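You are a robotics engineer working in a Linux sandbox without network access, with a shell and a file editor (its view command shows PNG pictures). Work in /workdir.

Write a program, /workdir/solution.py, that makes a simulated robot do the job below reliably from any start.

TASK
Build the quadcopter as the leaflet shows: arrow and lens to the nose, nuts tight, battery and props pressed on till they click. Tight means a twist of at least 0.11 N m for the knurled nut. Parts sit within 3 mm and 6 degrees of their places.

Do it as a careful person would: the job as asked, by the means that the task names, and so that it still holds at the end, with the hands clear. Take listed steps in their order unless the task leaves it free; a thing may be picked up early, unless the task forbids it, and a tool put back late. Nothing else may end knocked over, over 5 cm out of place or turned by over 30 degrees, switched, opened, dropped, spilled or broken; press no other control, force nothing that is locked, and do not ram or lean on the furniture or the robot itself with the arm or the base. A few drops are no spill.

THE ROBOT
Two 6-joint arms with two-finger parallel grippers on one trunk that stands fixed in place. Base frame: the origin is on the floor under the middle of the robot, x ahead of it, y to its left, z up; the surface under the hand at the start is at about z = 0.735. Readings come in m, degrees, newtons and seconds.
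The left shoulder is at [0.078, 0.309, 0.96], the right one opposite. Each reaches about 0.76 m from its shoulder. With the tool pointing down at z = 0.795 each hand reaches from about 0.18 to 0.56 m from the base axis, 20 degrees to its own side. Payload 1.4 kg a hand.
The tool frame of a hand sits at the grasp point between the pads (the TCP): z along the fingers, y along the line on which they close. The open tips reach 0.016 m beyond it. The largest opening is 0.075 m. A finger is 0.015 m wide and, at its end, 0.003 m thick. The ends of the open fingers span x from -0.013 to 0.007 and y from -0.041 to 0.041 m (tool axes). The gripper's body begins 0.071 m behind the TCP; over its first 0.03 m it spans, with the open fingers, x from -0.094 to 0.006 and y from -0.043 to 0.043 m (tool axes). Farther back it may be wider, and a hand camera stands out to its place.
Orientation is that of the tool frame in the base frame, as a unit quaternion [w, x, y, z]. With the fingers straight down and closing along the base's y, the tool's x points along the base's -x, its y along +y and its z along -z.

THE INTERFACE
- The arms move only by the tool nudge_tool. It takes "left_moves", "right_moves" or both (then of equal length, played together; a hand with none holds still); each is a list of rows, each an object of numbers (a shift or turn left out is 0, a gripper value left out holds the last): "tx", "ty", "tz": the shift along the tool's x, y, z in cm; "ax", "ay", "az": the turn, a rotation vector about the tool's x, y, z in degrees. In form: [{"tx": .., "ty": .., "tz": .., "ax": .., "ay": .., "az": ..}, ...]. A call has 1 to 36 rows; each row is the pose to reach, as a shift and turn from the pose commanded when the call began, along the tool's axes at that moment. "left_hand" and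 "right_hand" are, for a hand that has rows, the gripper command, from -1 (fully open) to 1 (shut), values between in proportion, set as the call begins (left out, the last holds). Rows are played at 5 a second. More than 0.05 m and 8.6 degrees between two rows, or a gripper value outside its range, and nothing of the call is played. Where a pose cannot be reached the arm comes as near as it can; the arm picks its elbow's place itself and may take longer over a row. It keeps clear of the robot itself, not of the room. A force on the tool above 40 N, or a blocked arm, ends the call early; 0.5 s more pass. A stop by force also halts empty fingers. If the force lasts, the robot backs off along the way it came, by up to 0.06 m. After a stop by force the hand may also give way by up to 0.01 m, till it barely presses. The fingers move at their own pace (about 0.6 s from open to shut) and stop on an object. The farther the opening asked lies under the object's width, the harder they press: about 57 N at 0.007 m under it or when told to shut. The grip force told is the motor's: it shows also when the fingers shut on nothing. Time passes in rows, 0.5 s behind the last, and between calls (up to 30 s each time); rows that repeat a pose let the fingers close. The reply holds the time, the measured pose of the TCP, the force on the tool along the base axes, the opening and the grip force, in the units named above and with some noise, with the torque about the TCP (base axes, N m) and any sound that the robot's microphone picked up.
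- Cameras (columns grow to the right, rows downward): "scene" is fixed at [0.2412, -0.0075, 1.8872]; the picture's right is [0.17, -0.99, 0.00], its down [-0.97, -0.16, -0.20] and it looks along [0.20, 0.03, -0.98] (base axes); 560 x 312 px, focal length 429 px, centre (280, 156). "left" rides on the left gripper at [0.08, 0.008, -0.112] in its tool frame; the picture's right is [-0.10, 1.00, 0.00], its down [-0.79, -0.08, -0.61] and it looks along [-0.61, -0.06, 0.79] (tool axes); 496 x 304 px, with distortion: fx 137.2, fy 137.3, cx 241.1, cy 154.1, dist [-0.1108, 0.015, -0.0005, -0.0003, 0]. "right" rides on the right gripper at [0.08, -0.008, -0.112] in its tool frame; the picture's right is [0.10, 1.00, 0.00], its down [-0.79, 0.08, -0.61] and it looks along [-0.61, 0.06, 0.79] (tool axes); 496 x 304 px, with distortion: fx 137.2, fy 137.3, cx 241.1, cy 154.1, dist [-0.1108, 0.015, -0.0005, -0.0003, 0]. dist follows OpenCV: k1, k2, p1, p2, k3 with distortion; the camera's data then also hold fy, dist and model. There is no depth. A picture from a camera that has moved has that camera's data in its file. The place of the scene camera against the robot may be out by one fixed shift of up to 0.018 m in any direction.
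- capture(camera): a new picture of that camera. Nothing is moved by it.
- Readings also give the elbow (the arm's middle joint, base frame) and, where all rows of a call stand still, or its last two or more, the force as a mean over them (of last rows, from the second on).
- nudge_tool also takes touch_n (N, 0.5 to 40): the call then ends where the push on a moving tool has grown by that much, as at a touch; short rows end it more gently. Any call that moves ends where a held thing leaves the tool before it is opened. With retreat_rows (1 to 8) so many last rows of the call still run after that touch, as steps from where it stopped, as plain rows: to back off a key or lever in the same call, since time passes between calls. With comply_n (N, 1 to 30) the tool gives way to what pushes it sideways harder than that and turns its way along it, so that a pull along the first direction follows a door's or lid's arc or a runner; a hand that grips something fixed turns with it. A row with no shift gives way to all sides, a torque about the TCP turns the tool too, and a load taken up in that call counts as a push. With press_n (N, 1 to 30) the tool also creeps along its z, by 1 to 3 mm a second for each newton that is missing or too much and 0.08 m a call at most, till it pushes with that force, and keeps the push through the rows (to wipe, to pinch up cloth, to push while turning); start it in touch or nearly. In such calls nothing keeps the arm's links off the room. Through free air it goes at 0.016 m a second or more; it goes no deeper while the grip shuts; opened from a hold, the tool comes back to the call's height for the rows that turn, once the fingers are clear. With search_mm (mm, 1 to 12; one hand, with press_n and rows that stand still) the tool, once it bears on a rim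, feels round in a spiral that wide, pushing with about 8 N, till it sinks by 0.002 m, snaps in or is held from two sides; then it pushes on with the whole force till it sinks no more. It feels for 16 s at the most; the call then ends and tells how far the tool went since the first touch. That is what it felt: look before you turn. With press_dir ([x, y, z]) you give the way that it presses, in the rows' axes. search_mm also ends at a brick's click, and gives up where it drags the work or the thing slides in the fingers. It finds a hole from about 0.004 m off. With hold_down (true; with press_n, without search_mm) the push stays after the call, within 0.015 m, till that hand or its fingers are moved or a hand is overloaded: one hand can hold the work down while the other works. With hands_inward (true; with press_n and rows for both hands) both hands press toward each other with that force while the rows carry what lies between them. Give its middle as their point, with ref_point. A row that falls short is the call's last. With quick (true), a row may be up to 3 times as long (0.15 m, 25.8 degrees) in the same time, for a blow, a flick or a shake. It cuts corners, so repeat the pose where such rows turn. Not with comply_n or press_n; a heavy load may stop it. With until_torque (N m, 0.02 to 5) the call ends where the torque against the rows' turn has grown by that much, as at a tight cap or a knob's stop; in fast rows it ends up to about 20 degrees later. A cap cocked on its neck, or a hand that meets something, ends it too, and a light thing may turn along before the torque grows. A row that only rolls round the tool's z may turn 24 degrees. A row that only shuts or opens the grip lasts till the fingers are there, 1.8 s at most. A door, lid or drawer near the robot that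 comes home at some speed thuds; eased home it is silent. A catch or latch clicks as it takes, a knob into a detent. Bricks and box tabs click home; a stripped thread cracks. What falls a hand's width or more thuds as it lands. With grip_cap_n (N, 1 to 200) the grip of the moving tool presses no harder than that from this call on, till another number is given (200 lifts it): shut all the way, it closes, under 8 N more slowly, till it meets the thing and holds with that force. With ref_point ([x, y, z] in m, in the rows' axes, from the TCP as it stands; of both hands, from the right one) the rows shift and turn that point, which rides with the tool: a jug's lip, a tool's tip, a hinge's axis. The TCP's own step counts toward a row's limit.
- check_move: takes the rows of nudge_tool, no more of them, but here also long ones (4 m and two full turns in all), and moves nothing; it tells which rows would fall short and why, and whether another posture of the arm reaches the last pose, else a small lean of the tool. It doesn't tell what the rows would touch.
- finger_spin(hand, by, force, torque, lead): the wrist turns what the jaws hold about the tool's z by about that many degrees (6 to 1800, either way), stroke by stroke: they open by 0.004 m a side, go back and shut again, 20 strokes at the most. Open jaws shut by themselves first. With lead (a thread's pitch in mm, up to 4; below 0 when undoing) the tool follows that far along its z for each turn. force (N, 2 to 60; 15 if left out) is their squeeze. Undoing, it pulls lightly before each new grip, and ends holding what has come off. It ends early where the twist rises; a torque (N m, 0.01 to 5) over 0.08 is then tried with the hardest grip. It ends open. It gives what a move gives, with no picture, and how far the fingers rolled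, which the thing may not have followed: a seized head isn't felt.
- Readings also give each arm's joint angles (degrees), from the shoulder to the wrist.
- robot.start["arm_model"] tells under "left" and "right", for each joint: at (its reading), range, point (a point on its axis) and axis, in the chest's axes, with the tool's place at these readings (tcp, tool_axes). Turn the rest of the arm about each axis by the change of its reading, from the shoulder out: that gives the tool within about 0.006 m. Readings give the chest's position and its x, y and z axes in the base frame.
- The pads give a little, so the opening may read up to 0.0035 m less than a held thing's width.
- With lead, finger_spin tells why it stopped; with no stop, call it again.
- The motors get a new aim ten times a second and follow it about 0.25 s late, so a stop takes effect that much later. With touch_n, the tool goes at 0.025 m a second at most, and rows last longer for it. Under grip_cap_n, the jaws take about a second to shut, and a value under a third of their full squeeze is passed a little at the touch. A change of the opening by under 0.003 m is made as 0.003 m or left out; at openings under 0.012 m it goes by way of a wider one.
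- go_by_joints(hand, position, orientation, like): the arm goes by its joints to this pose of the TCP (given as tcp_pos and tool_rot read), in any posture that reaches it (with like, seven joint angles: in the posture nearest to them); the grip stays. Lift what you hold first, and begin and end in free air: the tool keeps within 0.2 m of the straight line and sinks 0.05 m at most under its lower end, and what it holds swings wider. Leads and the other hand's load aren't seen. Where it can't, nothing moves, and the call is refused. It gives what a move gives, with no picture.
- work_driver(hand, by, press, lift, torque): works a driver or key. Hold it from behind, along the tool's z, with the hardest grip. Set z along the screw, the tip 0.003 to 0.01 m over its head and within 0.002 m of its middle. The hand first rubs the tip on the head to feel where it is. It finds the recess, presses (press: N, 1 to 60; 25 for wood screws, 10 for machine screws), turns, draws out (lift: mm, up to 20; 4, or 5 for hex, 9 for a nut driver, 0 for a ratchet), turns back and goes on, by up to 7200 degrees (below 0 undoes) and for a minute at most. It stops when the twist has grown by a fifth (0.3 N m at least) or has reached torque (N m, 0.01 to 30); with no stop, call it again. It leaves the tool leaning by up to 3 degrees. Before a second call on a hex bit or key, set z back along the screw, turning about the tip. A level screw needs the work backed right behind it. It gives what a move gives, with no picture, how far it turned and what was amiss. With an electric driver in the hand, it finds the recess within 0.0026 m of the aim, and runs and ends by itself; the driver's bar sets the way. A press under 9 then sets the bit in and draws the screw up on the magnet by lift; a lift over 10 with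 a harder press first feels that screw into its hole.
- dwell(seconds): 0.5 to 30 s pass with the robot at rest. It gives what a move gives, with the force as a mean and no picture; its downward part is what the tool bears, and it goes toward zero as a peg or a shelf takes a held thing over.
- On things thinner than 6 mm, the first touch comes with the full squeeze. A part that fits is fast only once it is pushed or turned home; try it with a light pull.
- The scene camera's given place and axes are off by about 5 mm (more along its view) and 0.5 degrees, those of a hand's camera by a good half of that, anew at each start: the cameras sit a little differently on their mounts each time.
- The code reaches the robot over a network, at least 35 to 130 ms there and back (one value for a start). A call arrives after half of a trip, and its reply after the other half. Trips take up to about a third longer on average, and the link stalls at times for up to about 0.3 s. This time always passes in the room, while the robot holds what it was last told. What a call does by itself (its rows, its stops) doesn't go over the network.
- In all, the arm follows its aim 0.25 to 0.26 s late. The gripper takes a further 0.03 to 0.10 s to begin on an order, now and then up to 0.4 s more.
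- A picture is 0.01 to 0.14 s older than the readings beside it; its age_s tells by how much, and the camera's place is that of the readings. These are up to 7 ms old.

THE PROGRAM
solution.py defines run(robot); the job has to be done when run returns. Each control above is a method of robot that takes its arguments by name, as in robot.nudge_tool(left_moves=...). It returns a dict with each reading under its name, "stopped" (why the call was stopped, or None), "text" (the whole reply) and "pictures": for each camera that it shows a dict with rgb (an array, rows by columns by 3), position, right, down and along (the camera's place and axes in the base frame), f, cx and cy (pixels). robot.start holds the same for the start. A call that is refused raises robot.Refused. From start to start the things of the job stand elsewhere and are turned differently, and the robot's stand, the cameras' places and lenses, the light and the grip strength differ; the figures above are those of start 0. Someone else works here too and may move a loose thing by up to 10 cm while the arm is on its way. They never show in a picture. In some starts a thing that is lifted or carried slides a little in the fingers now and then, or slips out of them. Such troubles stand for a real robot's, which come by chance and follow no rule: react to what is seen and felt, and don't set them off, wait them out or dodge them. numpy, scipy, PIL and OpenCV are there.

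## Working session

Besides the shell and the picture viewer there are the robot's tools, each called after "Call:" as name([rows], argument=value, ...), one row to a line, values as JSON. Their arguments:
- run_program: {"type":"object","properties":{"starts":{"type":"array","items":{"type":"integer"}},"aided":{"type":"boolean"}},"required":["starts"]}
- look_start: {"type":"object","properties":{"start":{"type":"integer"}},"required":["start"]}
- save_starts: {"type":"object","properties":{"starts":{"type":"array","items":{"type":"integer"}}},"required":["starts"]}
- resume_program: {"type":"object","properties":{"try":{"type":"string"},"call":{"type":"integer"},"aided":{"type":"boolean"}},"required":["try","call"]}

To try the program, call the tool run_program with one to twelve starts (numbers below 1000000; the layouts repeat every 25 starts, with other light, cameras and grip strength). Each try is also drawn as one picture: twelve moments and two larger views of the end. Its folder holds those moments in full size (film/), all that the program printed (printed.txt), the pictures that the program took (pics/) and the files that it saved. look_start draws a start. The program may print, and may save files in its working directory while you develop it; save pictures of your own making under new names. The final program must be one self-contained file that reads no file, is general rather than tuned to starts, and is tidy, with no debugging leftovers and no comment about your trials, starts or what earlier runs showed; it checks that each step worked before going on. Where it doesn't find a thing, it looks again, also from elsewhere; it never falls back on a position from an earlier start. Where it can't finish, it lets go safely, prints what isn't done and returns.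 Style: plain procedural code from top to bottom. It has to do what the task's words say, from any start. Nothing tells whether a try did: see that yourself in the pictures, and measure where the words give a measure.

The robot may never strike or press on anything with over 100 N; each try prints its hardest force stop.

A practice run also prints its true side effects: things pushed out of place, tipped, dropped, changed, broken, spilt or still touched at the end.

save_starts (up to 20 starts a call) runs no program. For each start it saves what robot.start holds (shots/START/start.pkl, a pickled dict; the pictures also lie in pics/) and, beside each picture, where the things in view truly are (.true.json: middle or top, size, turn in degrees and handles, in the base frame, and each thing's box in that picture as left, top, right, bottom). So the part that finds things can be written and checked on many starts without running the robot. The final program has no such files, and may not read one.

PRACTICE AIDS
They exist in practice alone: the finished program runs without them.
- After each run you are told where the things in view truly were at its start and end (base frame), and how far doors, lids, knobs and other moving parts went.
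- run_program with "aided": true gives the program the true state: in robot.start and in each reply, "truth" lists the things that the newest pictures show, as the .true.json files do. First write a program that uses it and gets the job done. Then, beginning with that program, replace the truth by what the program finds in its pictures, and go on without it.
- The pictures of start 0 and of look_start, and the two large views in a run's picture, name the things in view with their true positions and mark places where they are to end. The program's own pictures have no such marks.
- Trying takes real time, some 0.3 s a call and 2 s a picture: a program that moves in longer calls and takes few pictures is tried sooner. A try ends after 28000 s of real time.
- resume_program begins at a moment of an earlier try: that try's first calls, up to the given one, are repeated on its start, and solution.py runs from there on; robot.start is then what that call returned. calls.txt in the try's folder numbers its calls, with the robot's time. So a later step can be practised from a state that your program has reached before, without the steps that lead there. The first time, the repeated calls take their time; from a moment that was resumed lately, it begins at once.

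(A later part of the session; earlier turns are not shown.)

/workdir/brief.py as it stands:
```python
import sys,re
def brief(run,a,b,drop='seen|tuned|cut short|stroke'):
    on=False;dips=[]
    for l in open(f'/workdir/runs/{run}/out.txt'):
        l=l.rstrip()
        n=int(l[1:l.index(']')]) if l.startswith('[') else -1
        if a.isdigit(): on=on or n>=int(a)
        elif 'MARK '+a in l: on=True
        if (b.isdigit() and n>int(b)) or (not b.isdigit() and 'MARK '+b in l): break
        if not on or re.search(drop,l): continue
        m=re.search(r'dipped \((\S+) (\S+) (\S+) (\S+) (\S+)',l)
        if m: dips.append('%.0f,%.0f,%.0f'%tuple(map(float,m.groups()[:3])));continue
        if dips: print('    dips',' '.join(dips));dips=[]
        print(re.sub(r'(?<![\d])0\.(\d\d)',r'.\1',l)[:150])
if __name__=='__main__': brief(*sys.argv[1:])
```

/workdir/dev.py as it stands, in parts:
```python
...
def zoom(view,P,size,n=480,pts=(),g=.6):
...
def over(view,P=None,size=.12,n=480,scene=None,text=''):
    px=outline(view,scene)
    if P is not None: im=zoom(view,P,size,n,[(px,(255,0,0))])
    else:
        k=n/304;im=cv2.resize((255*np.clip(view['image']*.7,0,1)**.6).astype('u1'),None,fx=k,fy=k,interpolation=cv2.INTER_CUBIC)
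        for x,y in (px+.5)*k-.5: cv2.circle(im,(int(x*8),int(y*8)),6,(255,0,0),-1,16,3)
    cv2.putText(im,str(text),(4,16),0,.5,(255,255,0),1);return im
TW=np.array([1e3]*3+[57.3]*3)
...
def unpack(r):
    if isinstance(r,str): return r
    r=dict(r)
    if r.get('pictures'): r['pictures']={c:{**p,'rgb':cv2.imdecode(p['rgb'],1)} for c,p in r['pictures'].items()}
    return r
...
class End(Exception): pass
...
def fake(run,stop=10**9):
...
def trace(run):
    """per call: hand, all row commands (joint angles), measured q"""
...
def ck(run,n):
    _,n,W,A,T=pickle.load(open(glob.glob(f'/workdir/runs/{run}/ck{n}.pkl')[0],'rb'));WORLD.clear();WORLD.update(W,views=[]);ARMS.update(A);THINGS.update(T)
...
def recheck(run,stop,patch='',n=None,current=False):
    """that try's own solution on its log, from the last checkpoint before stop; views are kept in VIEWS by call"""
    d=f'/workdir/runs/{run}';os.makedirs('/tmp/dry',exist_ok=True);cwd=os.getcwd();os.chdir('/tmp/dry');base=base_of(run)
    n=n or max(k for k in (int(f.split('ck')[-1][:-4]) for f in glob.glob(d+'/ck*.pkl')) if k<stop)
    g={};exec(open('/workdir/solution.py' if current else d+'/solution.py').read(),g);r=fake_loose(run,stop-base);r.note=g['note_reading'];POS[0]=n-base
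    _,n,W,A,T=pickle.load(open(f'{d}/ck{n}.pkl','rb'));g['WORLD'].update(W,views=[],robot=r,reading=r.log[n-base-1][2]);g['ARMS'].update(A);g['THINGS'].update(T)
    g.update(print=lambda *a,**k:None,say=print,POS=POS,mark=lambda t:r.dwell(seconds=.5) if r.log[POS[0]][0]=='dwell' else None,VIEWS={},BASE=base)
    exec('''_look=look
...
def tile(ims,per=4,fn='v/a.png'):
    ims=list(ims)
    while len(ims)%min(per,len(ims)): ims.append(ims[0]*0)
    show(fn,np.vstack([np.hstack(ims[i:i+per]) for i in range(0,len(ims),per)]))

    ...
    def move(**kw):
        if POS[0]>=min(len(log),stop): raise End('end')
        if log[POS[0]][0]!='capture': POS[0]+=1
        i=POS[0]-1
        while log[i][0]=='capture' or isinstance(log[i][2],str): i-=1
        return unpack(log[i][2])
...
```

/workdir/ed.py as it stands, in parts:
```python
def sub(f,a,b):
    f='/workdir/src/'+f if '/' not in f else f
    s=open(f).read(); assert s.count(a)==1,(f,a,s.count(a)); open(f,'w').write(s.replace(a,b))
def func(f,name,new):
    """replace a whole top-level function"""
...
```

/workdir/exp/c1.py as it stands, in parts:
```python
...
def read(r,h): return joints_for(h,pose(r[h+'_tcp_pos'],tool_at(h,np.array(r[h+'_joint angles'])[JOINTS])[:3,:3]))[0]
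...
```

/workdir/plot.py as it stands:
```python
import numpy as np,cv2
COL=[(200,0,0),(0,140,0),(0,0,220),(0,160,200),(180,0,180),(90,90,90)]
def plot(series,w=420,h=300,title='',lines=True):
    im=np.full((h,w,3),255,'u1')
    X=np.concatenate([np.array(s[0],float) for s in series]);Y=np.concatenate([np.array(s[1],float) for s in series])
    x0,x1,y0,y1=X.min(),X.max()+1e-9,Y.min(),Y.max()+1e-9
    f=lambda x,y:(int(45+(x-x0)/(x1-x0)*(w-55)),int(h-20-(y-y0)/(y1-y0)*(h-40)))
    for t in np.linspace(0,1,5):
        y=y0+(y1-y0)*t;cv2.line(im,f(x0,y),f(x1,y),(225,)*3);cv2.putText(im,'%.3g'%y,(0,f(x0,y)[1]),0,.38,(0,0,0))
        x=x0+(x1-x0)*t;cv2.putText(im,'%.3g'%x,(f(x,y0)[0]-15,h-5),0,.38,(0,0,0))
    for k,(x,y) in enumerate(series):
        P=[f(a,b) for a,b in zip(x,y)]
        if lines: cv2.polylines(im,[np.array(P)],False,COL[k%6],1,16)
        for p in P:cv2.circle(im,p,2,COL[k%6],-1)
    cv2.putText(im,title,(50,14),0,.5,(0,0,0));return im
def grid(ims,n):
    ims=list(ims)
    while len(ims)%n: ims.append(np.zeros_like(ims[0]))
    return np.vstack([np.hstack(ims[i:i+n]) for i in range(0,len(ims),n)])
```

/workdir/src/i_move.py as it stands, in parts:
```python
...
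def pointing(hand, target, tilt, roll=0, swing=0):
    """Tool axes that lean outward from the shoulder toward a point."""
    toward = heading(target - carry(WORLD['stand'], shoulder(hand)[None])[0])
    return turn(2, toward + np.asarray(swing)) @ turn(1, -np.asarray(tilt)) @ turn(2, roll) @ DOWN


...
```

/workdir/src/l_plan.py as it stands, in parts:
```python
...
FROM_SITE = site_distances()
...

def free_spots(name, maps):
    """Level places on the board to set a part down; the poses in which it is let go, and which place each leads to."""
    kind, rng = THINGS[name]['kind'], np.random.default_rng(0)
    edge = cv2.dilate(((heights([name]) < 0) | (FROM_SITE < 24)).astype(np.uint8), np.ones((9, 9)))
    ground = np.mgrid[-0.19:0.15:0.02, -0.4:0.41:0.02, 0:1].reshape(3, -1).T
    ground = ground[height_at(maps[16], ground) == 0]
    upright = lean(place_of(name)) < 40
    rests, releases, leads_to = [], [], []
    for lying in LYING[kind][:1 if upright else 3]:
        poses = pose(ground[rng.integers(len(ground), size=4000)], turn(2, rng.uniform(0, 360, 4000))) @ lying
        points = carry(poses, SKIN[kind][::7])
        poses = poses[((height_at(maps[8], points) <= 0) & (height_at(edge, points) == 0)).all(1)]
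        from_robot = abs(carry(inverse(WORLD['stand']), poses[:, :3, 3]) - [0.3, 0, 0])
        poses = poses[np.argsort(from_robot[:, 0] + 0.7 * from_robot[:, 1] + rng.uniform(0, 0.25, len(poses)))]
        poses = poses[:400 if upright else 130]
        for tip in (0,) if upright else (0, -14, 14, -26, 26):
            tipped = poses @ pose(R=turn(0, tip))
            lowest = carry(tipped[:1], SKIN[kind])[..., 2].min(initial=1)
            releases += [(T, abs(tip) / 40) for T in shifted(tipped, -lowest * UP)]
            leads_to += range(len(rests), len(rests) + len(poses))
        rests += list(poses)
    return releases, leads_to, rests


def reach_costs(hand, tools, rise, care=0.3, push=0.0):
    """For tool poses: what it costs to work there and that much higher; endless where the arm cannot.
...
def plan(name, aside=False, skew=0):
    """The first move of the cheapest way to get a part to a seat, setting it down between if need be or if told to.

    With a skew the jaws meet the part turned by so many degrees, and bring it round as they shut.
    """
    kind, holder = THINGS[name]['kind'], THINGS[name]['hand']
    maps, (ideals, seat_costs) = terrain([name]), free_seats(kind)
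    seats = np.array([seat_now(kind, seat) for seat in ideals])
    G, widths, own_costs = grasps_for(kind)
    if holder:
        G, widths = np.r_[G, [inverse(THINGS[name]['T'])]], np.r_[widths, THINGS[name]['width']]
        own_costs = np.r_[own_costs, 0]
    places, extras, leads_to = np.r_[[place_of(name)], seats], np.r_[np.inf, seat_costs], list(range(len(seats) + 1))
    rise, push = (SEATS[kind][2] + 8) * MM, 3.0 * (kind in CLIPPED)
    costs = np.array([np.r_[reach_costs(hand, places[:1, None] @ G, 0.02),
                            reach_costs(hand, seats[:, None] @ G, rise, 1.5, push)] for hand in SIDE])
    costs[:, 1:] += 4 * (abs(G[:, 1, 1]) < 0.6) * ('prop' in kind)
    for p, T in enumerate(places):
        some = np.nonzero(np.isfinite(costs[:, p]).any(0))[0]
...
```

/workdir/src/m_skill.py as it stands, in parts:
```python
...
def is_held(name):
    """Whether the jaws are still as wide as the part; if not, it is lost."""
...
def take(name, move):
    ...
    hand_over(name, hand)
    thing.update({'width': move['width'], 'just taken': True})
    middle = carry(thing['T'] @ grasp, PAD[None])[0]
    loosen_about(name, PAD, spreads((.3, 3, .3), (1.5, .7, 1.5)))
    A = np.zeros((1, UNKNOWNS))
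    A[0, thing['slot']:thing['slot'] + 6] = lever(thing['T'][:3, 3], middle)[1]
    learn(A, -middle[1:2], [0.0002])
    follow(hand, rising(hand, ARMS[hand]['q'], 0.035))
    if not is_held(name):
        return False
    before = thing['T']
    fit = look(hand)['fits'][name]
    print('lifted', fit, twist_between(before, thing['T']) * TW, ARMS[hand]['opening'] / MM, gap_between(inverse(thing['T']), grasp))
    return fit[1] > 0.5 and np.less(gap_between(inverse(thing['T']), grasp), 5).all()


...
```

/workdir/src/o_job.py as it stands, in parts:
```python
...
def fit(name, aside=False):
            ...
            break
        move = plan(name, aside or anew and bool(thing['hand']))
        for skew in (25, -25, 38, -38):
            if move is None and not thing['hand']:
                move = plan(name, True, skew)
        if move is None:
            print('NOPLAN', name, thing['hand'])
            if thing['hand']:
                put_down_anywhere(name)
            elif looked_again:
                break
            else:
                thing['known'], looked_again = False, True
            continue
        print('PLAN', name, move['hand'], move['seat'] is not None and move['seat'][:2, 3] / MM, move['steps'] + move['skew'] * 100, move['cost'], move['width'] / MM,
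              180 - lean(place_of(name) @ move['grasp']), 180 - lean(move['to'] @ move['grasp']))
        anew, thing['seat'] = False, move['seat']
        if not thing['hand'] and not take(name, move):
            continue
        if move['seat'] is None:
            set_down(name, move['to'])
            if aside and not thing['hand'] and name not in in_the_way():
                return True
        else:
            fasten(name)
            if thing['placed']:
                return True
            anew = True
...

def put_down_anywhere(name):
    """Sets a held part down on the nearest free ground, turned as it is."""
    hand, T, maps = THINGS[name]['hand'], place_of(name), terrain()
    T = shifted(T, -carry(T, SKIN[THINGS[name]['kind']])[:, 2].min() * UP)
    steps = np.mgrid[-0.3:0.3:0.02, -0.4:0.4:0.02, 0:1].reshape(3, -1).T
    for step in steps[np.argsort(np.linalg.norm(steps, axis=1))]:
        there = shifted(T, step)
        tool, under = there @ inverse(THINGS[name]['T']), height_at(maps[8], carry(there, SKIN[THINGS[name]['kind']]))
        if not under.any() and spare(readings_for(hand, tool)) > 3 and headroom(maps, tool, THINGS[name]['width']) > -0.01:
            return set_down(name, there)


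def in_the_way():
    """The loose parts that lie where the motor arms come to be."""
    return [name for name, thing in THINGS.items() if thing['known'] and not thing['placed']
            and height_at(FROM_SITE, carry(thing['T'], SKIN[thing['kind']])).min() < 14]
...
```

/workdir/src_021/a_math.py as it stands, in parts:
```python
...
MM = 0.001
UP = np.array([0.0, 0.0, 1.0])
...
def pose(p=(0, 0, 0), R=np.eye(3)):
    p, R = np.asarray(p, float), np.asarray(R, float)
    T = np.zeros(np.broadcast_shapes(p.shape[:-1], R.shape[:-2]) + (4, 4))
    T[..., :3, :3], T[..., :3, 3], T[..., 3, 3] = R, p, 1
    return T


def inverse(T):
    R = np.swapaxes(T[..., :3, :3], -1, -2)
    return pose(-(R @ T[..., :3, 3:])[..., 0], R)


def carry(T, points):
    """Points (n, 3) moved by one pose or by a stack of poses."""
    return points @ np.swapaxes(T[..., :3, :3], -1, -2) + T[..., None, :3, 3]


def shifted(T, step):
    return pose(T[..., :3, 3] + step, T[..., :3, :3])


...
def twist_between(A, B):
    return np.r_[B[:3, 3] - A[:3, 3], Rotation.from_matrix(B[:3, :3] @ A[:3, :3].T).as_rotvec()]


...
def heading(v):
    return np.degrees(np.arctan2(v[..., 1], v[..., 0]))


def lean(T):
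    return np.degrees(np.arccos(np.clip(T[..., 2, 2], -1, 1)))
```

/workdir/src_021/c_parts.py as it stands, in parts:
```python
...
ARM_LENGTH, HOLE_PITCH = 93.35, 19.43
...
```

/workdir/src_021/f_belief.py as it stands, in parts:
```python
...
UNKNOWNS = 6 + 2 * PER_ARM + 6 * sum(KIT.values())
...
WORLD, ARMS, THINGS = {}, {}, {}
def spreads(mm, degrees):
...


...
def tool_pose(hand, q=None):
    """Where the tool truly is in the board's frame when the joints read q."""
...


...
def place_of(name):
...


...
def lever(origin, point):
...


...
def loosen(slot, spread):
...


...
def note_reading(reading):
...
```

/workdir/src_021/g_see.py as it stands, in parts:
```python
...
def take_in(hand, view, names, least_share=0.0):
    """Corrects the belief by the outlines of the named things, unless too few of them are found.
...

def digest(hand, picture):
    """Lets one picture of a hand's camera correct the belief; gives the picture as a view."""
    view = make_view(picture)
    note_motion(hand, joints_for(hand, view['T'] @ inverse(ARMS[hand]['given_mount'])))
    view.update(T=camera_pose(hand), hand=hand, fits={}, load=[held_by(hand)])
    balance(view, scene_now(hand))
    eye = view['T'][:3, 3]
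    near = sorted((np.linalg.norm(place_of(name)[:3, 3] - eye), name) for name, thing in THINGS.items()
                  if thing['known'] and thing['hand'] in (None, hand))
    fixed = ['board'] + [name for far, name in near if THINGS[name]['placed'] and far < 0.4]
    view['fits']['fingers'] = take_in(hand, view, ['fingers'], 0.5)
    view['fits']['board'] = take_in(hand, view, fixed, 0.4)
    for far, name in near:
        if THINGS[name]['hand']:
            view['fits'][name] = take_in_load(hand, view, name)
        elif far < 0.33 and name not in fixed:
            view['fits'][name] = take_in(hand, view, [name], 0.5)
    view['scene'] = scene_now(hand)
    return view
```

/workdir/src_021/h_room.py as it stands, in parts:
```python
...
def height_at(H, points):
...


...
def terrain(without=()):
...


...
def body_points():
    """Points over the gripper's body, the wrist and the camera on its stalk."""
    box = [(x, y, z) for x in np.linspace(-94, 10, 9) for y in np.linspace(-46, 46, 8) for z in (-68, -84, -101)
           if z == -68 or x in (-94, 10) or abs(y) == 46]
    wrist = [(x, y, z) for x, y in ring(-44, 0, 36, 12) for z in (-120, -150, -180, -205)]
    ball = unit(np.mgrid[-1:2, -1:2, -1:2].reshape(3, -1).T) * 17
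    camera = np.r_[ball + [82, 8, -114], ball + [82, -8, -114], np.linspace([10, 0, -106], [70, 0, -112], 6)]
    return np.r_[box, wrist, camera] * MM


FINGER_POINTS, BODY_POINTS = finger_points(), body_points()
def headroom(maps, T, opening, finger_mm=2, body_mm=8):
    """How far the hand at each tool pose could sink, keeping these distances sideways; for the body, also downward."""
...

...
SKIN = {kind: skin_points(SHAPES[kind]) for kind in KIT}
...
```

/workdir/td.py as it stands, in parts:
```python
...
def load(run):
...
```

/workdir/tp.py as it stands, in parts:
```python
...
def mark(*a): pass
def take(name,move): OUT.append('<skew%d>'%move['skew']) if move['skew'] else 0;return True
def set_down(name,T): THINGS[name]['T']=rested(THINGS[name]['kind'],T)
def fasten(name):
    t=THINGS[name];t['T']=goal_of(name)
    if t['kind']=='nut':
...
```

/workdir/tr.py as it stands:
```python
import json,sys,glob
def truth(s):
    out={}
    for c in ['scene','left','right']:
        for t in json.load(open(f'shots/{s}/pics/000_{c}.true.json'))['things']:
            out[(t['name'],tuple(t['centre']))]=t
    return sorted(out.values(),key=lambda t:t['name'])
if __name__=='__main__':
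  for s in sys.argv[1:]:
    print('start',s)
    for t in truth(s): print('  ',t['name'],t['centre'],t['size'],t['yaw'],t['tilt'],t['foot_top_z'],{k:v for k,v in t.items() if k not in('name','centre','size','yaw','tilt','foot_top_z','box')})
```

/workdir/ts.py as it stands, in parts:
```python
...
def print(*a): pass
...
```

```bash
cd /workdir && cat > /tmp/e4.py <<'EOF'
exec(open('/workdir/ed.py').read())
func('f_belief.py','jostle','''
def jostle(mm, degrees, rise=0.0):
    """All that is fitted may have shifted, turned and risen in the jig together, and each part a little on its own."""
    A = np.zeros((UNKNOWNS, 6))
    for thing in THINGS.values():
        if thing['placed']:
            A[thing['slot']:thing['slot'] + 6] = lever(np.zeros(3), thing['T'][:3, 3])
            loosen(thing['slot'], spreads((.05, .05, .02), (.02, .02, .2)))
    A *= spreads((mm, mm, rise), (rise, rise, degrees))
    WORLD['spread'] += A @ A.T
''')
sub('g_see.py','''def digest(hand, picture):''','''def take_in_fitted(hand, view, names):
    """Like take_in for the board with all that is fitted, which may have been pushed out of the jig."""
    stayed, spread = take_in(hand, view, names, 0.5), WORLD['spread']
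    if stayed[1] >= 0.5:
        return stayed
    for mm in (3, 8) * (len(names) > 1):
        WORLD['spread'], least = spread.copy(), max(stayed[1] + 0.12, 0.5)
        jostle(mm, mm, 1.5)
        moved = take_in(hand, view, names, least)
        if moved[1] >= least:
            print('the frame has moved', stayed, moved, twist_between(np.eye(4), THINGS['frame']['T']) * TW)
            return moved
    WORLD['spread'] = spread
    return take_in(hand, view, names, 0.4)


def digest(hand, picture):''')
sub('g_see.py',"take_in(hand, view, fixed, 0.4)","take_in_fitted(hand, view, fixed)")
func('o_job.py','put_down_anywhere','''
def put_down_anywhere(name):
    """Sets a held part down on free ground in whatever attitude lets it fall and topple least."""
    thing, maps, rng = THINGS[name], terrain(), np.random.default_rng(0)
    hand, spots = thing['hand'], free_ground(maps)
    spots = spots[rng.integers(len(spots), size=3000)]
    tools = pose(spots, pointing(hand, spots, *rng.uniform((-20, -100, -60), (55, 100, 60), (3000, 3)).T))
    points = carry(tools @ thing['T'], SKIN[thing['kind']][::3])
    tools = shifted(tools, -points[..., 2].min(1, keepdims=True) * UP)
    fall = (-headroom(maps, tools, thing['width'] + 0.005)).clip(0)
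    parts = shifted(tools, fall[:, None] * UP) @ thing['T']
    costs = fall / 0.003 + lean(parts) / 30 + reach_costs(hand, tools, 0.02) + 10 * np.linalg.norm(spots, axis=1)
    costs[(height_at(maps[8], points) != 0).any(1) | (height_at(FROM_SITE, points) < 16).any(1)] += 100
    set_down(name, parts[costs.argmin()])
''')
sub('l_plan.py','''def free_spots(name, maps):''','''def free_ground(maps):
    """Points of the board with nothing near them."""
    ground = np.mgrid[-0.19:0.15:0.02, -0.4:0.41:0.02, 0:1].reshape(3, -1).T
    return ground[height_at(maps[16], ground) == 0]


def free_spots(name, maps):''')
sub('l_plan.py','''    ground = np.mgrid[-0.19:0.15:0.02, -0.4:0.41:0.02, 0:1].reshape(3, -1).T
    ground = ground[height_at(maps[16], ground) == 0]
    upright = lean(place_of(name)) < 40
''','''    ground, upright = free_ground(maps), lean(place_of(name)) < 40
''')
EOF
python3 /tmp/e4.py; ls runs/021_start105/ck*; cat > /tmp/v2.py <<'EOF'
exec(open('/workdir/dev.py').read())
run='021_start105';log=fake(run).log;ck(run,532);WORLD['reading']=log[531][2];ims=[]
for i in range(532,680):
    n,k,r=log[i]
    if n!='capture':
        if not isinstance(r,str): note_reading(r)
        continue
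    if i>576: THINGS['nut 4'].update(known=False)
    if i<545 or i>570:
        v=digest(k['camera'],unpack(r)['pictures'][k['camera']]);print(i+1,np.array(v['fits']['board']))
        if i>570: ims.append(over(v,[0,0,.02],.25,320,text=i+1))
tile(ims[:8])
EOF
timeout 400 python3 /tmp/v2.py
```

```text
runs/021_start105/ck108.pkl
runs/021_start105/ck1238.pkl
runs/021_start105/ck149.pkl
runs/021_start105/ck202.pkl
runs/021_start105/ck235.pkl
runs/021_start105/ck264.pkl
runs/021_start105/ck292.pkl
runs/021_start105/ck317.pkl
runs/021_start105/ck343.pkl
runs/021_start105/ck39.pkl
runs/021_start105/ck396.pkl
runs/021_start105/ck451.pkl
runs/021_start105/ck532.pkl
runs/021_start105/ck619.pkl
runs/021_start105/ck67.pkl
534 [408.74   0.91   1.98]
536 [366.92   0.93   2.66]
541 [361.93   0.93   1.71]
543 [990.69   0.83  11.27]
545 [1006.08    0.83    8.64]
the frame has moved (np.float64(981.2095457315994), np.float64(0.22413070706144067), np.float64(20.408886050742854)) (np.float64(963.8192505951417), np.float64(0.6921199979613476), np.float64(51.327889296335606)) [-1.11 -6.68  0.11  1.53 -0.15  1.16]
576 [963.82   0.69  51.33]
578 [929.66   0.53  27.45]
618 [833.74   0.55  70.79]
621 [239.85   0.69  49.94]
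623 [236.3    0.7   11.44]
625 [193.52   0.76   3.04]
631 [203.7    0.73   6.32]
the frame has moved (np.float64(1074.644306097303), np.float64(0.19757603813908106), np.float64(13.436744874283248)) (np.float64(1096.4518111908005), np.float64(0.6249827771054721), np.float64(67.71494448923295)) [  1.22 -18.89  -0.27   0.94   0.14   1.67]
633 [1096.45    0.62   67.71]
635 [1142.26    0.62   11.5 ]
642 [1142.94    0.62   17.11]
652 [1150.01    0.62    6.51]
663 [1142.07    0.61    5.99]
674 [1139.35    0.62   11.36]
```

View /workdir/v/a.png

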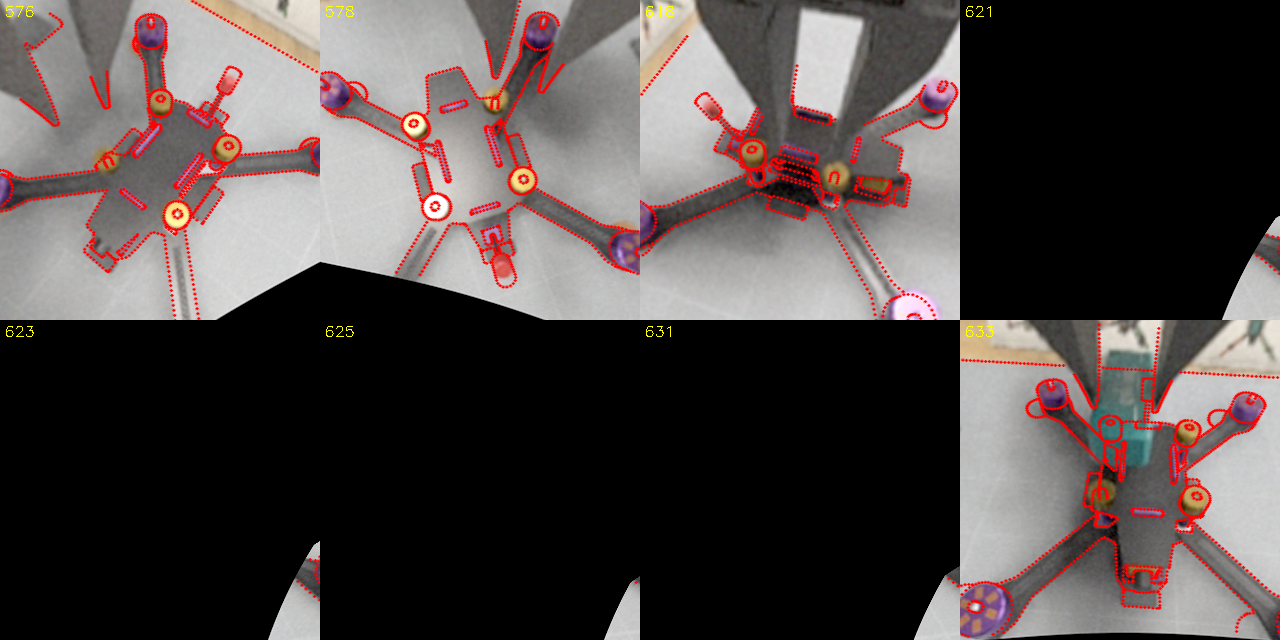

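```bash
cd /workdir && python3 brief.py 021_start103 198 232 | cut -c1-130; cat > /tmp/v3.py <<'EOF'
exec(open('/workdir/dev.py').read())
g=recheck('021_start103',232,n=198);V=g['VIEWS'];print(list(V));T=THINGS['arm 4']['T'];print(T[:3,3],heading(T[:3,0]),lean(T))
P=carry(T,np.array([[.05,0,0]]))[0]
tile([over(V[k],P,.26,320,text=k) for k in list(V)[2:10]])
pickle.dump((V,WORLD['stand'],ARMS,THINGS),open('/tmp/103.pkl','wb'))
EOF
timeout 400 python3 /tmp/v3.py
```

```text
[198] MARK arm 4 t=441 real=606
[198] PLAN arm 4 left False 2 5.1 16.0 .02 .00
[200] there? 135 .95 .74 ((.73 .08 (.54 .17)))
[203] down (-.54 .43 -.10 -.16 .20 .23) (-.60 -.39 .09) gap 16.0 (-35 40 102 38 92 41)
[207] lifted (143 .91 1.1) (-.19 -.07 -.41 .44 .31 .16) 14.7 (.56 .54)
[212] there? 134 .88 .74 ((.74 .23 (.20 .21)))
[212] PLAN arm 4 left (29 29) 1 4.0 16.0 35 35
[214] there? 132 .53 .13 ((.30 5.8 (167 130)))
[217] down (-2.9 -1.5 -5.5 .01 .35 -.01) (.34 .50 3.5) gap 16.0 (2.3 55 87 51 59 58)
[218] down (-3.4 -.32 -5.0 -.12 .57 -.48) (1.3 .40 5.6) gap 16.0 (2.4 55 88 50 59 59)
[219] down (-1.9 -.95 -5.0 -.02 .64 -.17) (-.77 .51 4.4) gap 16.0 (2.3 55 88 50 58 58)
[223] arm 4 is not between the fingers
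[227] PLAN arm 4 left (29 29) 1 4.0 16.0 35 35
[229] there? 132 .52 .12 ((.31 6.3 (175 142)))
[232] down (-1.3 -1.0 -5.3 -.23 .30 -.09) (-1.8 -.28 2.6) gap 16.0 (2.3 55 88 51 59 58)
[200, 202, 207, 212, 214, 216, 225, 227, 229, 231]
[-0.16  0.07  0.  ] -112.06479017241715 0.1120656966627948
```

View /workdir/v/a.png

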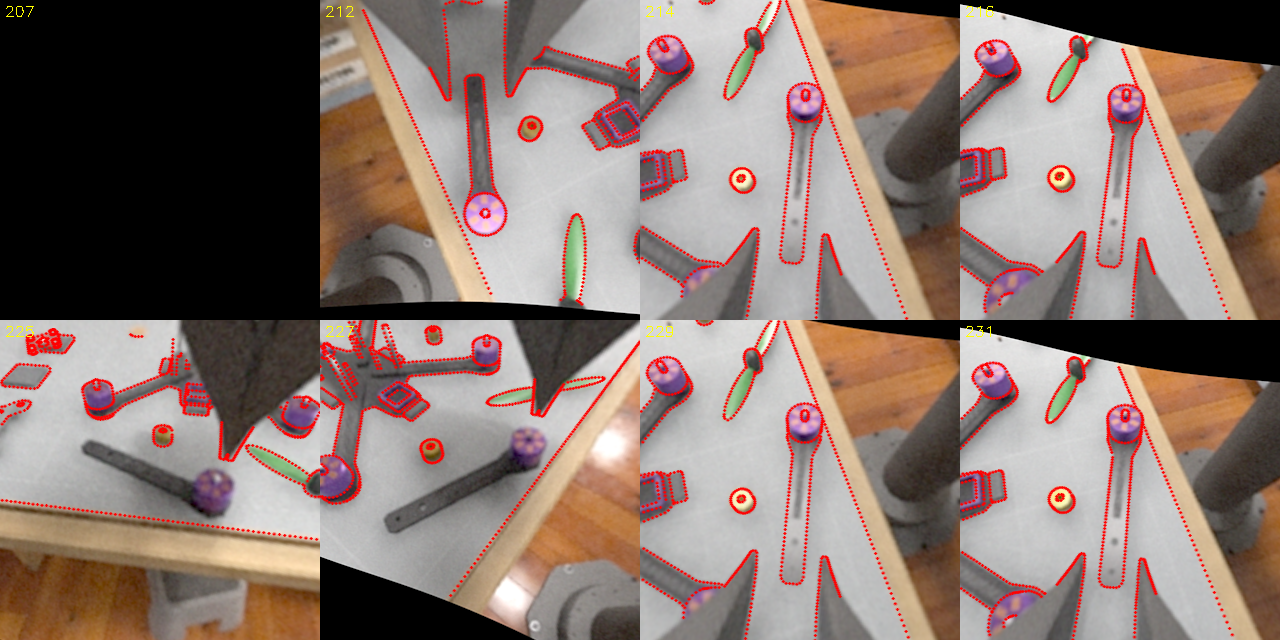

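```bash
cd /workdir && cat > /tmp/v4.py <<'EOF'
exec(open('/workdir/dev.py').read())
g=recheck('021_start103',219,n=198);WORLD.pop('bare',0)
maps=terrain(['arm 4']);T=tool_pose('left');o=ARMS['left']['opening'];print(T[:3,3]*1e3,o,180-lean(T))
f=FINGER_POINTS+[0,o/2,0];P=np.r_[f,f*[1,-1,1],BODY_POINTS];W=carry(T,P)
for mm in (1,2,4,8,16):
    d=W[:,2]-height_at(maps[mm],W);d[P[:,2]>.005]=1;i=np.argsort(d)[:2];print(mm,[(P[j]*1e3,W[j]*1e3,round(d[j]*1e3,1)) for j in i])
for n,t in THINGS.items():
    if t['placed'] and 'arm' in n: print(n,carry(inverse(T)@t['T'],np.array([[ARM_LENGTH*MM,0,.031],[ARM_LENGTH*MM,0,.0233]]))*1e3)
print(carry(inverse(T),np.array([[-29,29,49.5],[29,29,49.5],[-29,-29,49.5]])*MM)*1e3)
EOF
timeout 400 python3 /tmp/v4.py
```

```text
[-148.21   92.39   21.21] 0.0319 34.75731778193688
1 [(array([-94.,  46., -68.]), array([-148.05,  217.18,   23.02]), np.float64(10.9)), (array([-94.  ,  32.86, -68.  ]), array([-135.84,  212.32,   23.16]), np.float64(11.0))]
2 [(array([-94.,  46., -68.]), array([-148.05,  217.18,   23.02]), np.float64(10.9)), (array([-94.  ,  32.86, -68.  ]), array([-135.84,  212.32,   23.16]), np.float64(11.0))]
4 [(array([-94.,  46., -68.]), array([-148.05,  217.18,   23.02]), np.float64(10.9)), (array([-94.  ,  32.86, -68.  ]), array([-135.84,  212.32,   23.16]), np.float64(11.0))]
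8 [(array([-94.,  46., -68.]), array([-148.05,  217.18,   23.02]), np.float64(10.9)), (array([-94.  ,  32.86, -68.  ]), array([-135.84,  212.32,   23.16]), np.float64(11.0))]
16 [(array([-14.55, -20.56,  -2.  ]), array([-124.2 ,   96.92,   14.78]), np.float64(-11.5)), (array([-16.12, -20.87,  -5.  ]), array([-122.81,   99.6 ,   16.35]), np.float64(-10.0))]
arm 1 [[-12.12 -48.68 -23.36]
 [-16.5  -48.61 -17.02]]
arm 2 [[ 132.61 -117.62   77.87]
 [ 128.22 -117.54   84.2 ]]
arm 3 [[  74.31 -295.6    39.42]
 [  69.93 -295.52   45.76]]
[[  27.48 -134.49  -13.67]
 [   9.52 -188.37  -25.45]
 [  71.62 -155.95   17.23]]
```

```bash
cd /workdir && python3 brief.py 021_start103 223 385 | grep -E "down|there|PLAN|MARK" | cut -c1-120 | awk 'NR%3==0' | head -24; cat > /tmp/v5.py <<'EOF'
exec(open('/workdir/dev.py').read())
g=recheck('021_start103',232,n=198);V=g['VIEWS'];print(THINGS['clamp']['T'][:3,3],lean(THINGS['clamp']['T']),heading(THINGS['clamp']['T'][:3,0]))
P=np.array([-.14,.2,.01]);ims=[over(V[k],P,.14,320,text=k) for k in (200,212,225,227)]
g=recheck('021_start103',400,n=379);V=g['VIEWS'];ims+=[zoom(V[k],P,.14,320) for k in list(V)[:4]]
tile(ims)
EOF
timeout 400 python3 /tmp/v5.py; python3 tr.py 3 | grep -iE "clamp|stand|peg|rest"
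```

```text
[232] down (-1.3 -1.0 -5.3 -.23 .30 -.09) (-1.8 -.28 2.6) gap 16.0 (2.3 55 88 51 59 58)
[242] PLAN arm 4 left (29 29) 1 4.0 16.0 35 35
[248] down (-2.0 .50 -5.1 .02 .48 .20) (.23 .20 4.1) gap 16.0 (2.5 56 86 52 59 57)
[259] there? 132 .50 .14 ((.30 5.7 (168 130)))
[264] down (-1.3 .22 -5.3 -.19 .08 .19) (.21 .20 5.2) gap 16.0 (2.5 56 86 52 59 57)
[277] down (-1.5 -.34 -5.9 -.04 -.17 .02) (-.63 .41 2.0) gap 16.0 (2.4 56 86 52 59 57)
[287] PLAN arm 4 left (29 29) 1 4.0 16.0 35 35
[293] down (-1.9 -.60 -5.2 -.29 -.02 -.58) (-.87 .11 4.0) gap 16.0 (2.6 56 86 52 59 58)
[304] there? 131 .52 .13 ((.31 6.7 (176 144)))
[309] down (-1.7 -.16 -5.5 .08 .33 -.11) (-.70 -.40 5.3) gap 16.0 (2.4 56 86 52 59 57)
[322] down (-.12 -.30 -5.6 -.08 -.11 .02) (-1.1 -.09 3.2) gap 16.0 (2.5 56 86 53 59 57)
[332] PLAN arm 4 left (29 29) 1 4.0 16.0 35 35
[338] down (-2.3 -1.1 -5.6 -.14 .42 -.28) (-1.1 -.59 4.6) gap 16.0 (2.6 56 85 52 59 57)
[350] there? 132 .53 .14 ((.30 .67 (183 157)))
[355] down (-.41 -.54 -3.3 -.07 .04 .01) (-.74 -.10 2.2) gap 9.0 (3.4 59 81 55 59 56)
[375]    down (.46 -.56 .06 -.02 -.40 -.04) (-1.5 1.8 -.43)
[381] there? 135 .15 -.30 ()
[-0.14  0.2   0.01] 0.3813883804652538 -0.1061629569809042
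   arm clamp plate [0.435, 0.28, 0.757] [0.072, 0.072, 0.003] -90.0 0 [0.756, 0.759] {}
```

View /workdir/v/a.png

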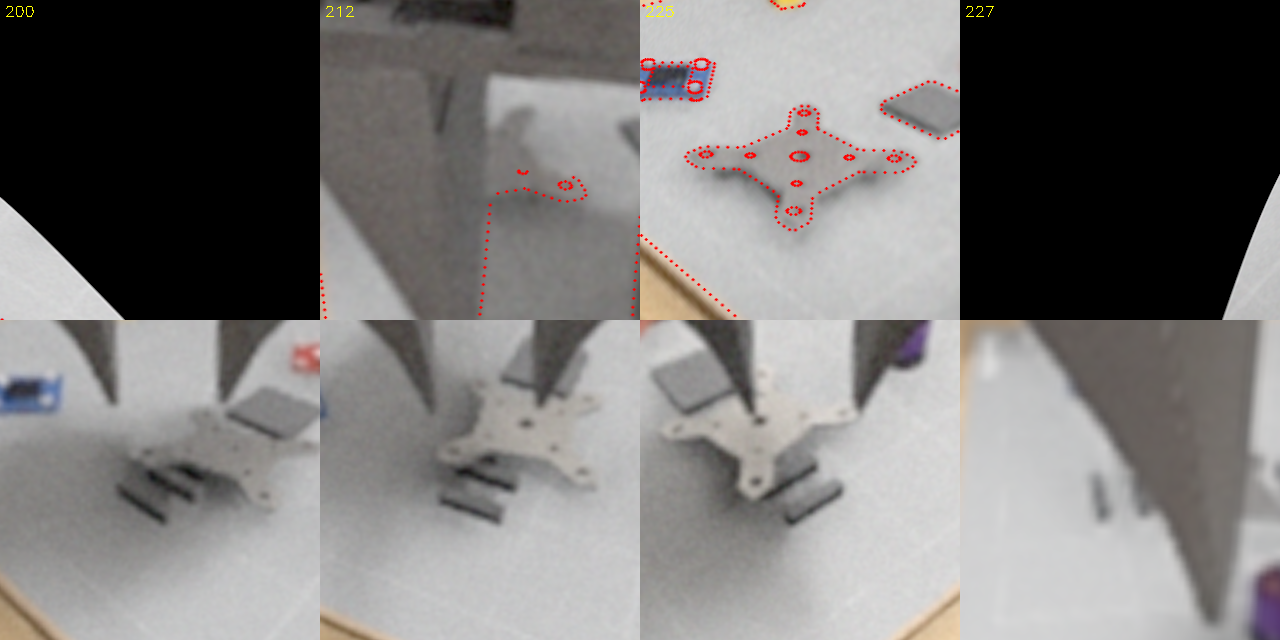

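```bash
cd /workdir && ls runs/021_start103/ runs/021_start103/film | head -60 | tr '\n' ' '; python3 -c "
from PIL import Image;import glob
fs=sorted(glob.glob('runs/021_start103/film/*'));print(Image.open(fs[0]).size)"
```

```text
runs/021_start103/: calls.txt ck1094.pkl ck127.pkl ck173.pkl ck198.pkl ck379.pkl ck39.pkl ck444.pkl ck466.pkl ck493.pkl ck551.pkl ck599.pkl film film.png log.pkl out.txt pics printed.txt solution.py  runs/021_start103/film: 00_0s.png 01_62s.png 02_128s.png 03_223s.png 04_354s.png 05_552s.png 06_910s.png 07_1126s.png 08_1388s.png 09_1715s.png 10_2114s.png 11_2518s.png (640, 400)
```

```bash
cd /workdir && python3 -c "
from PIL import Image;import glob
fs=sorted(glob.glob('runs/021_start103/film/*'))
im=Image.new('RGB',(1280,800))
for i,k in enumerate((2,3,5,6)): im.paste(Image.open(fs[k]),(640*(i%2),400*(i//2)))
im.save('v/a.png')"; grep -E "^ *(21[4-9]|22[0-3]|27[0-9]|28[0-9])[ .:]" runs/021_start103/calls.txt | cut -c1-70 | head -4;  python3 - <<'EOF'
import pickle
log=pickle.load(open('/workdir/runs/021_start103/log.pkl','rb'))[1]
for i in (216,217,218,232,247,263,276,277,292): print(i+1,log[i][2]['time_s'],log[i][2]['left_wrist_force'],log[i][2]['left_ft_torque'])
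EOF
```

```text
214 479.4 s capture
215 482.6 s nudge_tool
216 482.7 s capture
217 485.2 s nudge_tool
217 485.2 [0.4, 0.5, 3.5] [0.49, -0.11, 0.01]
218 487.2 [1.4, 0.4, 5.6] [0.58, -0.15, -0.03]
219 489.2 [-0.7, 0.5, 4.4] [0.38, -0.1, 0.01]
233 523.3 [-1.3, -1.3, 3.6] [0.47, -0.1, 0.04]
248 559.9 [0.3, 0.2, 4.1] [0.64, -0.1, -0.01]
264 598.0 [0.3, 0.2, 5.2] [0.53, -0.11, 0.05]
277 630.7 [-0.6, 0.4, 2.0] [0.39, -0.07, 0.07]
278 632.6 [0.1, -0.4, 5.5] [0.58, -0.13, 0.0]
293 669.3 [-0.8, 0.1, 4.0] [0.44, -0.09, 0.05]
```

View /workdir/v/a.png

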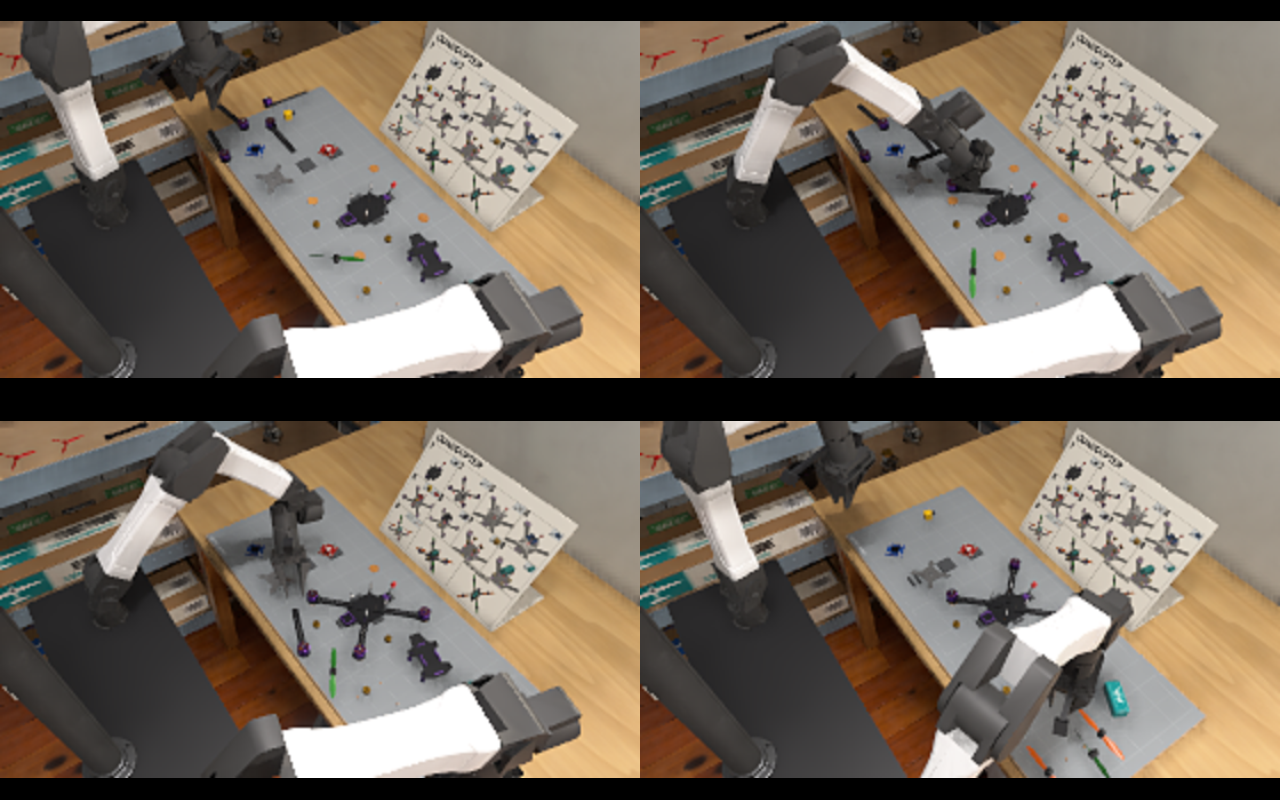

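```bash
cd /workdir && cat > /tmp/e5.py <<'EOF'
exec(open('/workdir/ed.py').read())
sub('h_room.py','''for z in (-68, -84, -101)
           if z == -68 or x in (-94, 10) or abs(y) == 46]''','''for z in (-70, -85, -101)
           if z == -70 or x in (-94, 10) or abs(y) == 46]
    box += [(x, y, -55) for x in (-94, -78, -62) for y in np.linspace(-46, 46, 8)]''')
sub('l_plan.py','''    if holder:
        G, widths = np.r_[G''','''    for failed in THINGS[name].get('failed', []):
        others = inverse(failed) @ G
        own_costs = own_costs + (np.linalg.norm(others[:, :3, 3], axis=1) < 0.012) * (others.trace(0, 1, 2) > 3.9) * 1.5
    if holder:
        G, widths = np.r_[G''')
sub('o_job.py','''        if not thing['hand'] and not take(name, move):
            continue
''','''        if not thing['hand'] and not take(name, move):
            continue
''')
sub('m_skill.py','''    if not is_held(name):
        return False
    before = thing['T']''','''    if not is_held(name):
        thing.setdefault('failed', []).append(grasp)
        return False
    before = thing['T']''')
sub('o_job.py','''                return True
            anew = True
''','''                return True
            anew = True
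            thing.setdefault('failed', []).append(move['grasp'])
''')
EOF
python3 /tmp/e5.py; (timeout 570 python3 tp.py 21 0 1 2 3 > /tmp/o1.txt 2>&1 & timeout 570 python3 tp.py 8 9 10 11 12 > /tmp/o2.txt 2>&1; wait); cat /tmp/o1.txt /tmp/o2.txt
```

```text
21 [ 0.62 -0.07] 37 s dec:3.8R40>40_ nut1:3.5L30>30_ nut2:3.2R10>10_ arm1:2.5L45>45 arm2:4.6L49>50_ arm2:2.0R35>35 arm3:3.7R51>50 arm4:9.6L20>20m arm4:6.2R50>50m cla:2.4R40>40 dri:2.8R40>40 cam:2.5L54>55 aut:4.4L44>50_ aut:2.3R45>45 dec:2.0R45>45 nut1:2.1R45>45 [r90/55] nut2:2.1R35>35 [r105/40] nut3:2.2R40>40 [r95/50] nut4:5.3R11>11_ nut4:4.1L50>40_ nut4:2.3R50>50 [r75/55] bat:5.9R55>55 gre1:2.1R15>15 ora1:3.2R30>30 **NONE green prop 2** **LOST green prop 2**
0 [ 0.51 -0.02] 68 s aut:3.1L30>30_ gre2:3.8R40>36_ arm1:1.8L20>20 arm2:2.3L45>45 arm3:8.1L12>12m arm3:5.3R46>31m arm3:1.6R15>15 arm4:3.1L0>0_ arm4:1.9R45>45 cla:2.0R25>25 dri:1.6R25>25 cam:2.1L30>30 aut:1.6R25>25 dec:1.5R35>35 nut1:1.5R30>30 [r115/30] nut2:1.7R35>35 [l100/35] nut3:1.7R20>20 [r220/10] nut4:1.8R30>30 [l125/20] bat:2.3R25>25 gre1:3.9R40>36_ gre1:1.6R5>5 ora1:3.9R29>46_ ora1:1.6L5>5 gre2:4.4R5>5_ gre2:3.3L35>35 ora2:6.5R8>54_ ora2:3.0R30>30
1 [ 0.52 -0.02] 72 s nut4:2.7L15>15_ arm1:4.7L25>25m arm1:1.7L25>25 arm2:2.3R45>45 arm3:2.2L45>45 arm4:2.8L0>0_ arm4:1.7R20>20 cla:2.0R25>25 dri:1.6R25>25 cam:2.2L30>30 aut:1.9L40>40 dec:1.5R35>35 nut1:1.6R30>30 [r125/35] nut2:1.7R40>40 [r105/40] nut3:1.7R20>20 [r220/10] nut4:1.8L30>30 [l125/25] bat:2.4R30>30 gre1:3.9L41>36_ gre1:1.6R5>5 ora1:5.5R3>1_ ora1:3.7L50>40_ ora1:1.7L10>10 gre2:6.8R11>54_ gre2:3.5L40>40 ora2:7.1R19>19_ ora2:5.2L50>40_ ora2:3.0R30>30
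2 [ 0.46 -0.07] 93 s nut2:2.4R5>5_ nut4:2.5R10>10_ arm1:1.7L20>20 arm2:2.0L45>45 arm3:1.6R5>5 arm4:2.6L3>10_ arm4:1.4R30>30 cla:1.3R19>20 dri:2.0L31>35 cam:1.8R35>35 aut:2.5L30>30 dec:1.3R20>20 nut1:1.2R20>20 [r220/10] nut2:1.4R25>25 [r220/10] nut3:1.6R5>5 [r225/0] nut4:1.6R15>15 [r225/5] bat:1.4R15>15 gre1:1.5R1>0 ora1:1.6R0>0 gre2:3.0R35>35 ora2:4.7L48>36_ ora2:2.2R25>25
3 [0.57 0.08] 81 s dri:3.0L3>5_ gre1:4.2R45>45_ arm1:4.9L26>40m arm1:1.7L20>20 arm2:3.3L5>5_ arm2:2.1R40>40 arm3:2.2L45>45 arm4:5.2L1>0_ arm4:4.0L30>30 cla:2.1L30>30 dri:1.8L30>30 cam:2.5L30>30 aut:3.2L13>5_ aut:1.7L30>30 dec:4.9R25>25_ dec:1.9L45>45 nut1:1.7L40>40 [l90/40] nut2:1.8L25>25 [l125/20] nut3:5.7R32>21_ nut3:3.7L50>40_ nut3:1.8L40>40 [l90/50] nut4:2.0L35>35 [l115/30] bat:4.3R35>35_ bat:2.5L30>30 gre1:2.1R20>20 ora1:2.9R5>5_ ora1:1.7L10>10 gre2:7.7R6>4_ gre2:5.9L45>45_ gre2:3.7L40>40 ora2:5.4R50>50
8 [ 0.55 -0.07] 73 s aut:3.6L40>40_ arm1:5.5L45>45m arm1:2.0L35>35 arm2:3.6L25>25_ arm2:2.0R45>45 arm3:8.2L4>5m arm3:5.4R52>27m arm3:1.7R20>20 arm4:5.1L0>0_ arm4:3.9L50>50 cla:2.1R30>30 dri:1.8R29>30 cam:2.9L45>45 aut:1.7R30>30 dec:1.7R40>40 nut1:1.7R35>35 [r110/40] nut2:1.8R40>40 [r95/50] nut3:1.8R25>25 [r130/20] nut4:5.2R20>20_ nut4:3.8L50>40_ nut4:2.0R35>35 [r115/30] bat:2.9R35>35 gre1:1.6R5>5 ora1:5.1R36>41_ ora1:2.0L15>15 gre2:7.1R46>45_ gre2:4.9L45>45 ora2:7.5R11>9_ ora2:5.7R40>50_ ora2:3.6R40>40
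9 [ 0.56 -0.02] 54 s arm2:2.8L50>50 arm1:2.6L50>50 arm3:2.9L10>10_ arm3:1.8R25>25 arm4:3.5L10>10_ arm4:2.3R45>45 cla:2.2R35>35 dri:2.2R35>35 cam:2.8L40>40 aut:2.4L44>45 dec:4.6R20>20_ dec:1.8R40>40 nut1:1.8R40>40 [r90/45] nut2:1.9R30>30 [r125/30] nut3:2.0L45>45 [r90/55] nut4:5.1R15>15_ nut4:3.9L50>40_ nut4:2.0L35>35 [l100/40] bat:4.5R15>15_ <skew25> bat:3.0R35>35 gre1:3.4R25>25_ gre1:1.7R10>10 ora1:3.0R5>5_ ora1:1.9L15>15 gre2:8.8R10>9_ gre2:6.6L50>40_ gre2:4.5L45>45 ora2:7.5R10>54_ ora2:3.9R40>40
10 [ 0.47 -0.13] 96 s dec:2.5R10>10_ nut2:2.4R0>0_ nut4:2.5R15>15_ arm1:1.8R5>5 arm2:1.6R35>35 arm3:1.8L25>25 arm4:2.7L45>45 cla:1.2R14>15 dri:2.9L40>40 cam:1.8L35>35 aut:2.0R35>35 dec:1.3R15>15 nut1:1.4R10>10 [r220/10] nut2:1.3R20>20 [r215/10] nut3:1.6R5>5 [r230/0] nut4:1.6R15>15 [r220/5] bat:1.5R15>15 gre1:3.9R25>51_ gre1:1.6R5>5 ora1:5.0R11>54_ ora1:1.6R5>5 gre2:7.2R20>29_ gre2:5.0L50>40_ gre2:2.8R35>35 **LOST orange prop 2**
11 [ 0.45 -0.02] 74 s dri:2.4L6>5_ gre2:4.9R16>49_ arm1:1.6L35>35 arm2:1.6L10>10 arm3:1.9R45>45 arm4:2.4L5>5 cla:1.5L20>20 dri:1.3R20>20 cam:1.3L15>15 aut:1.4L25>25 dec:1.3R25>25 nut1:1.3R25>25 [r220/10] nut2:1.4L25>25 [l170/15] nut3:1.6L15>15 [r220/10] nut4:1.6R0>0 [r225/5] bat:1.7R15>15 gre1:5.0R40>36_ gre1:1.5R0>0 ora1:2.0R1>0 gre2:3.5R5>5_ gre2:2.3L25>25 ora2:4.6R24>51_ ora2:2.2R15>15
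12 [ 0.52 -0.07] 50 s dri:2.6L10>10_ nut4:2.7L16>15_ ora1:4.1R45>45_ arm1:1.9L30>30 arm2:2.9L5>5_ arm2:1.8R40>40 arm3:3.4L1>0_ arm3:2.3R40>40 arm4:3.6L5>5_ arm4:2.3R45>45 cla:1.8R29>30 dri:1.4R25>25 cam:2.7L25>25_ cam:1.2R15>15 aut:3.1L25>25_ aut:1.6R25>25 dec:1.4R30>30 nut1:1.5R30>30 [r120/30] nut2:1.6R35>35 [r105/35] nut3:1.7R20>20 [r220/10] nut4:1.8R25>25 [r175/15] bat:2.1R25>25 gre1:1.6R5>5 ora1:2.0L15>15 gre2:6.9R21>44_ gre2:4.0L40>40 ora2:6.2R27>39_ ora2:3.1R35>35
```

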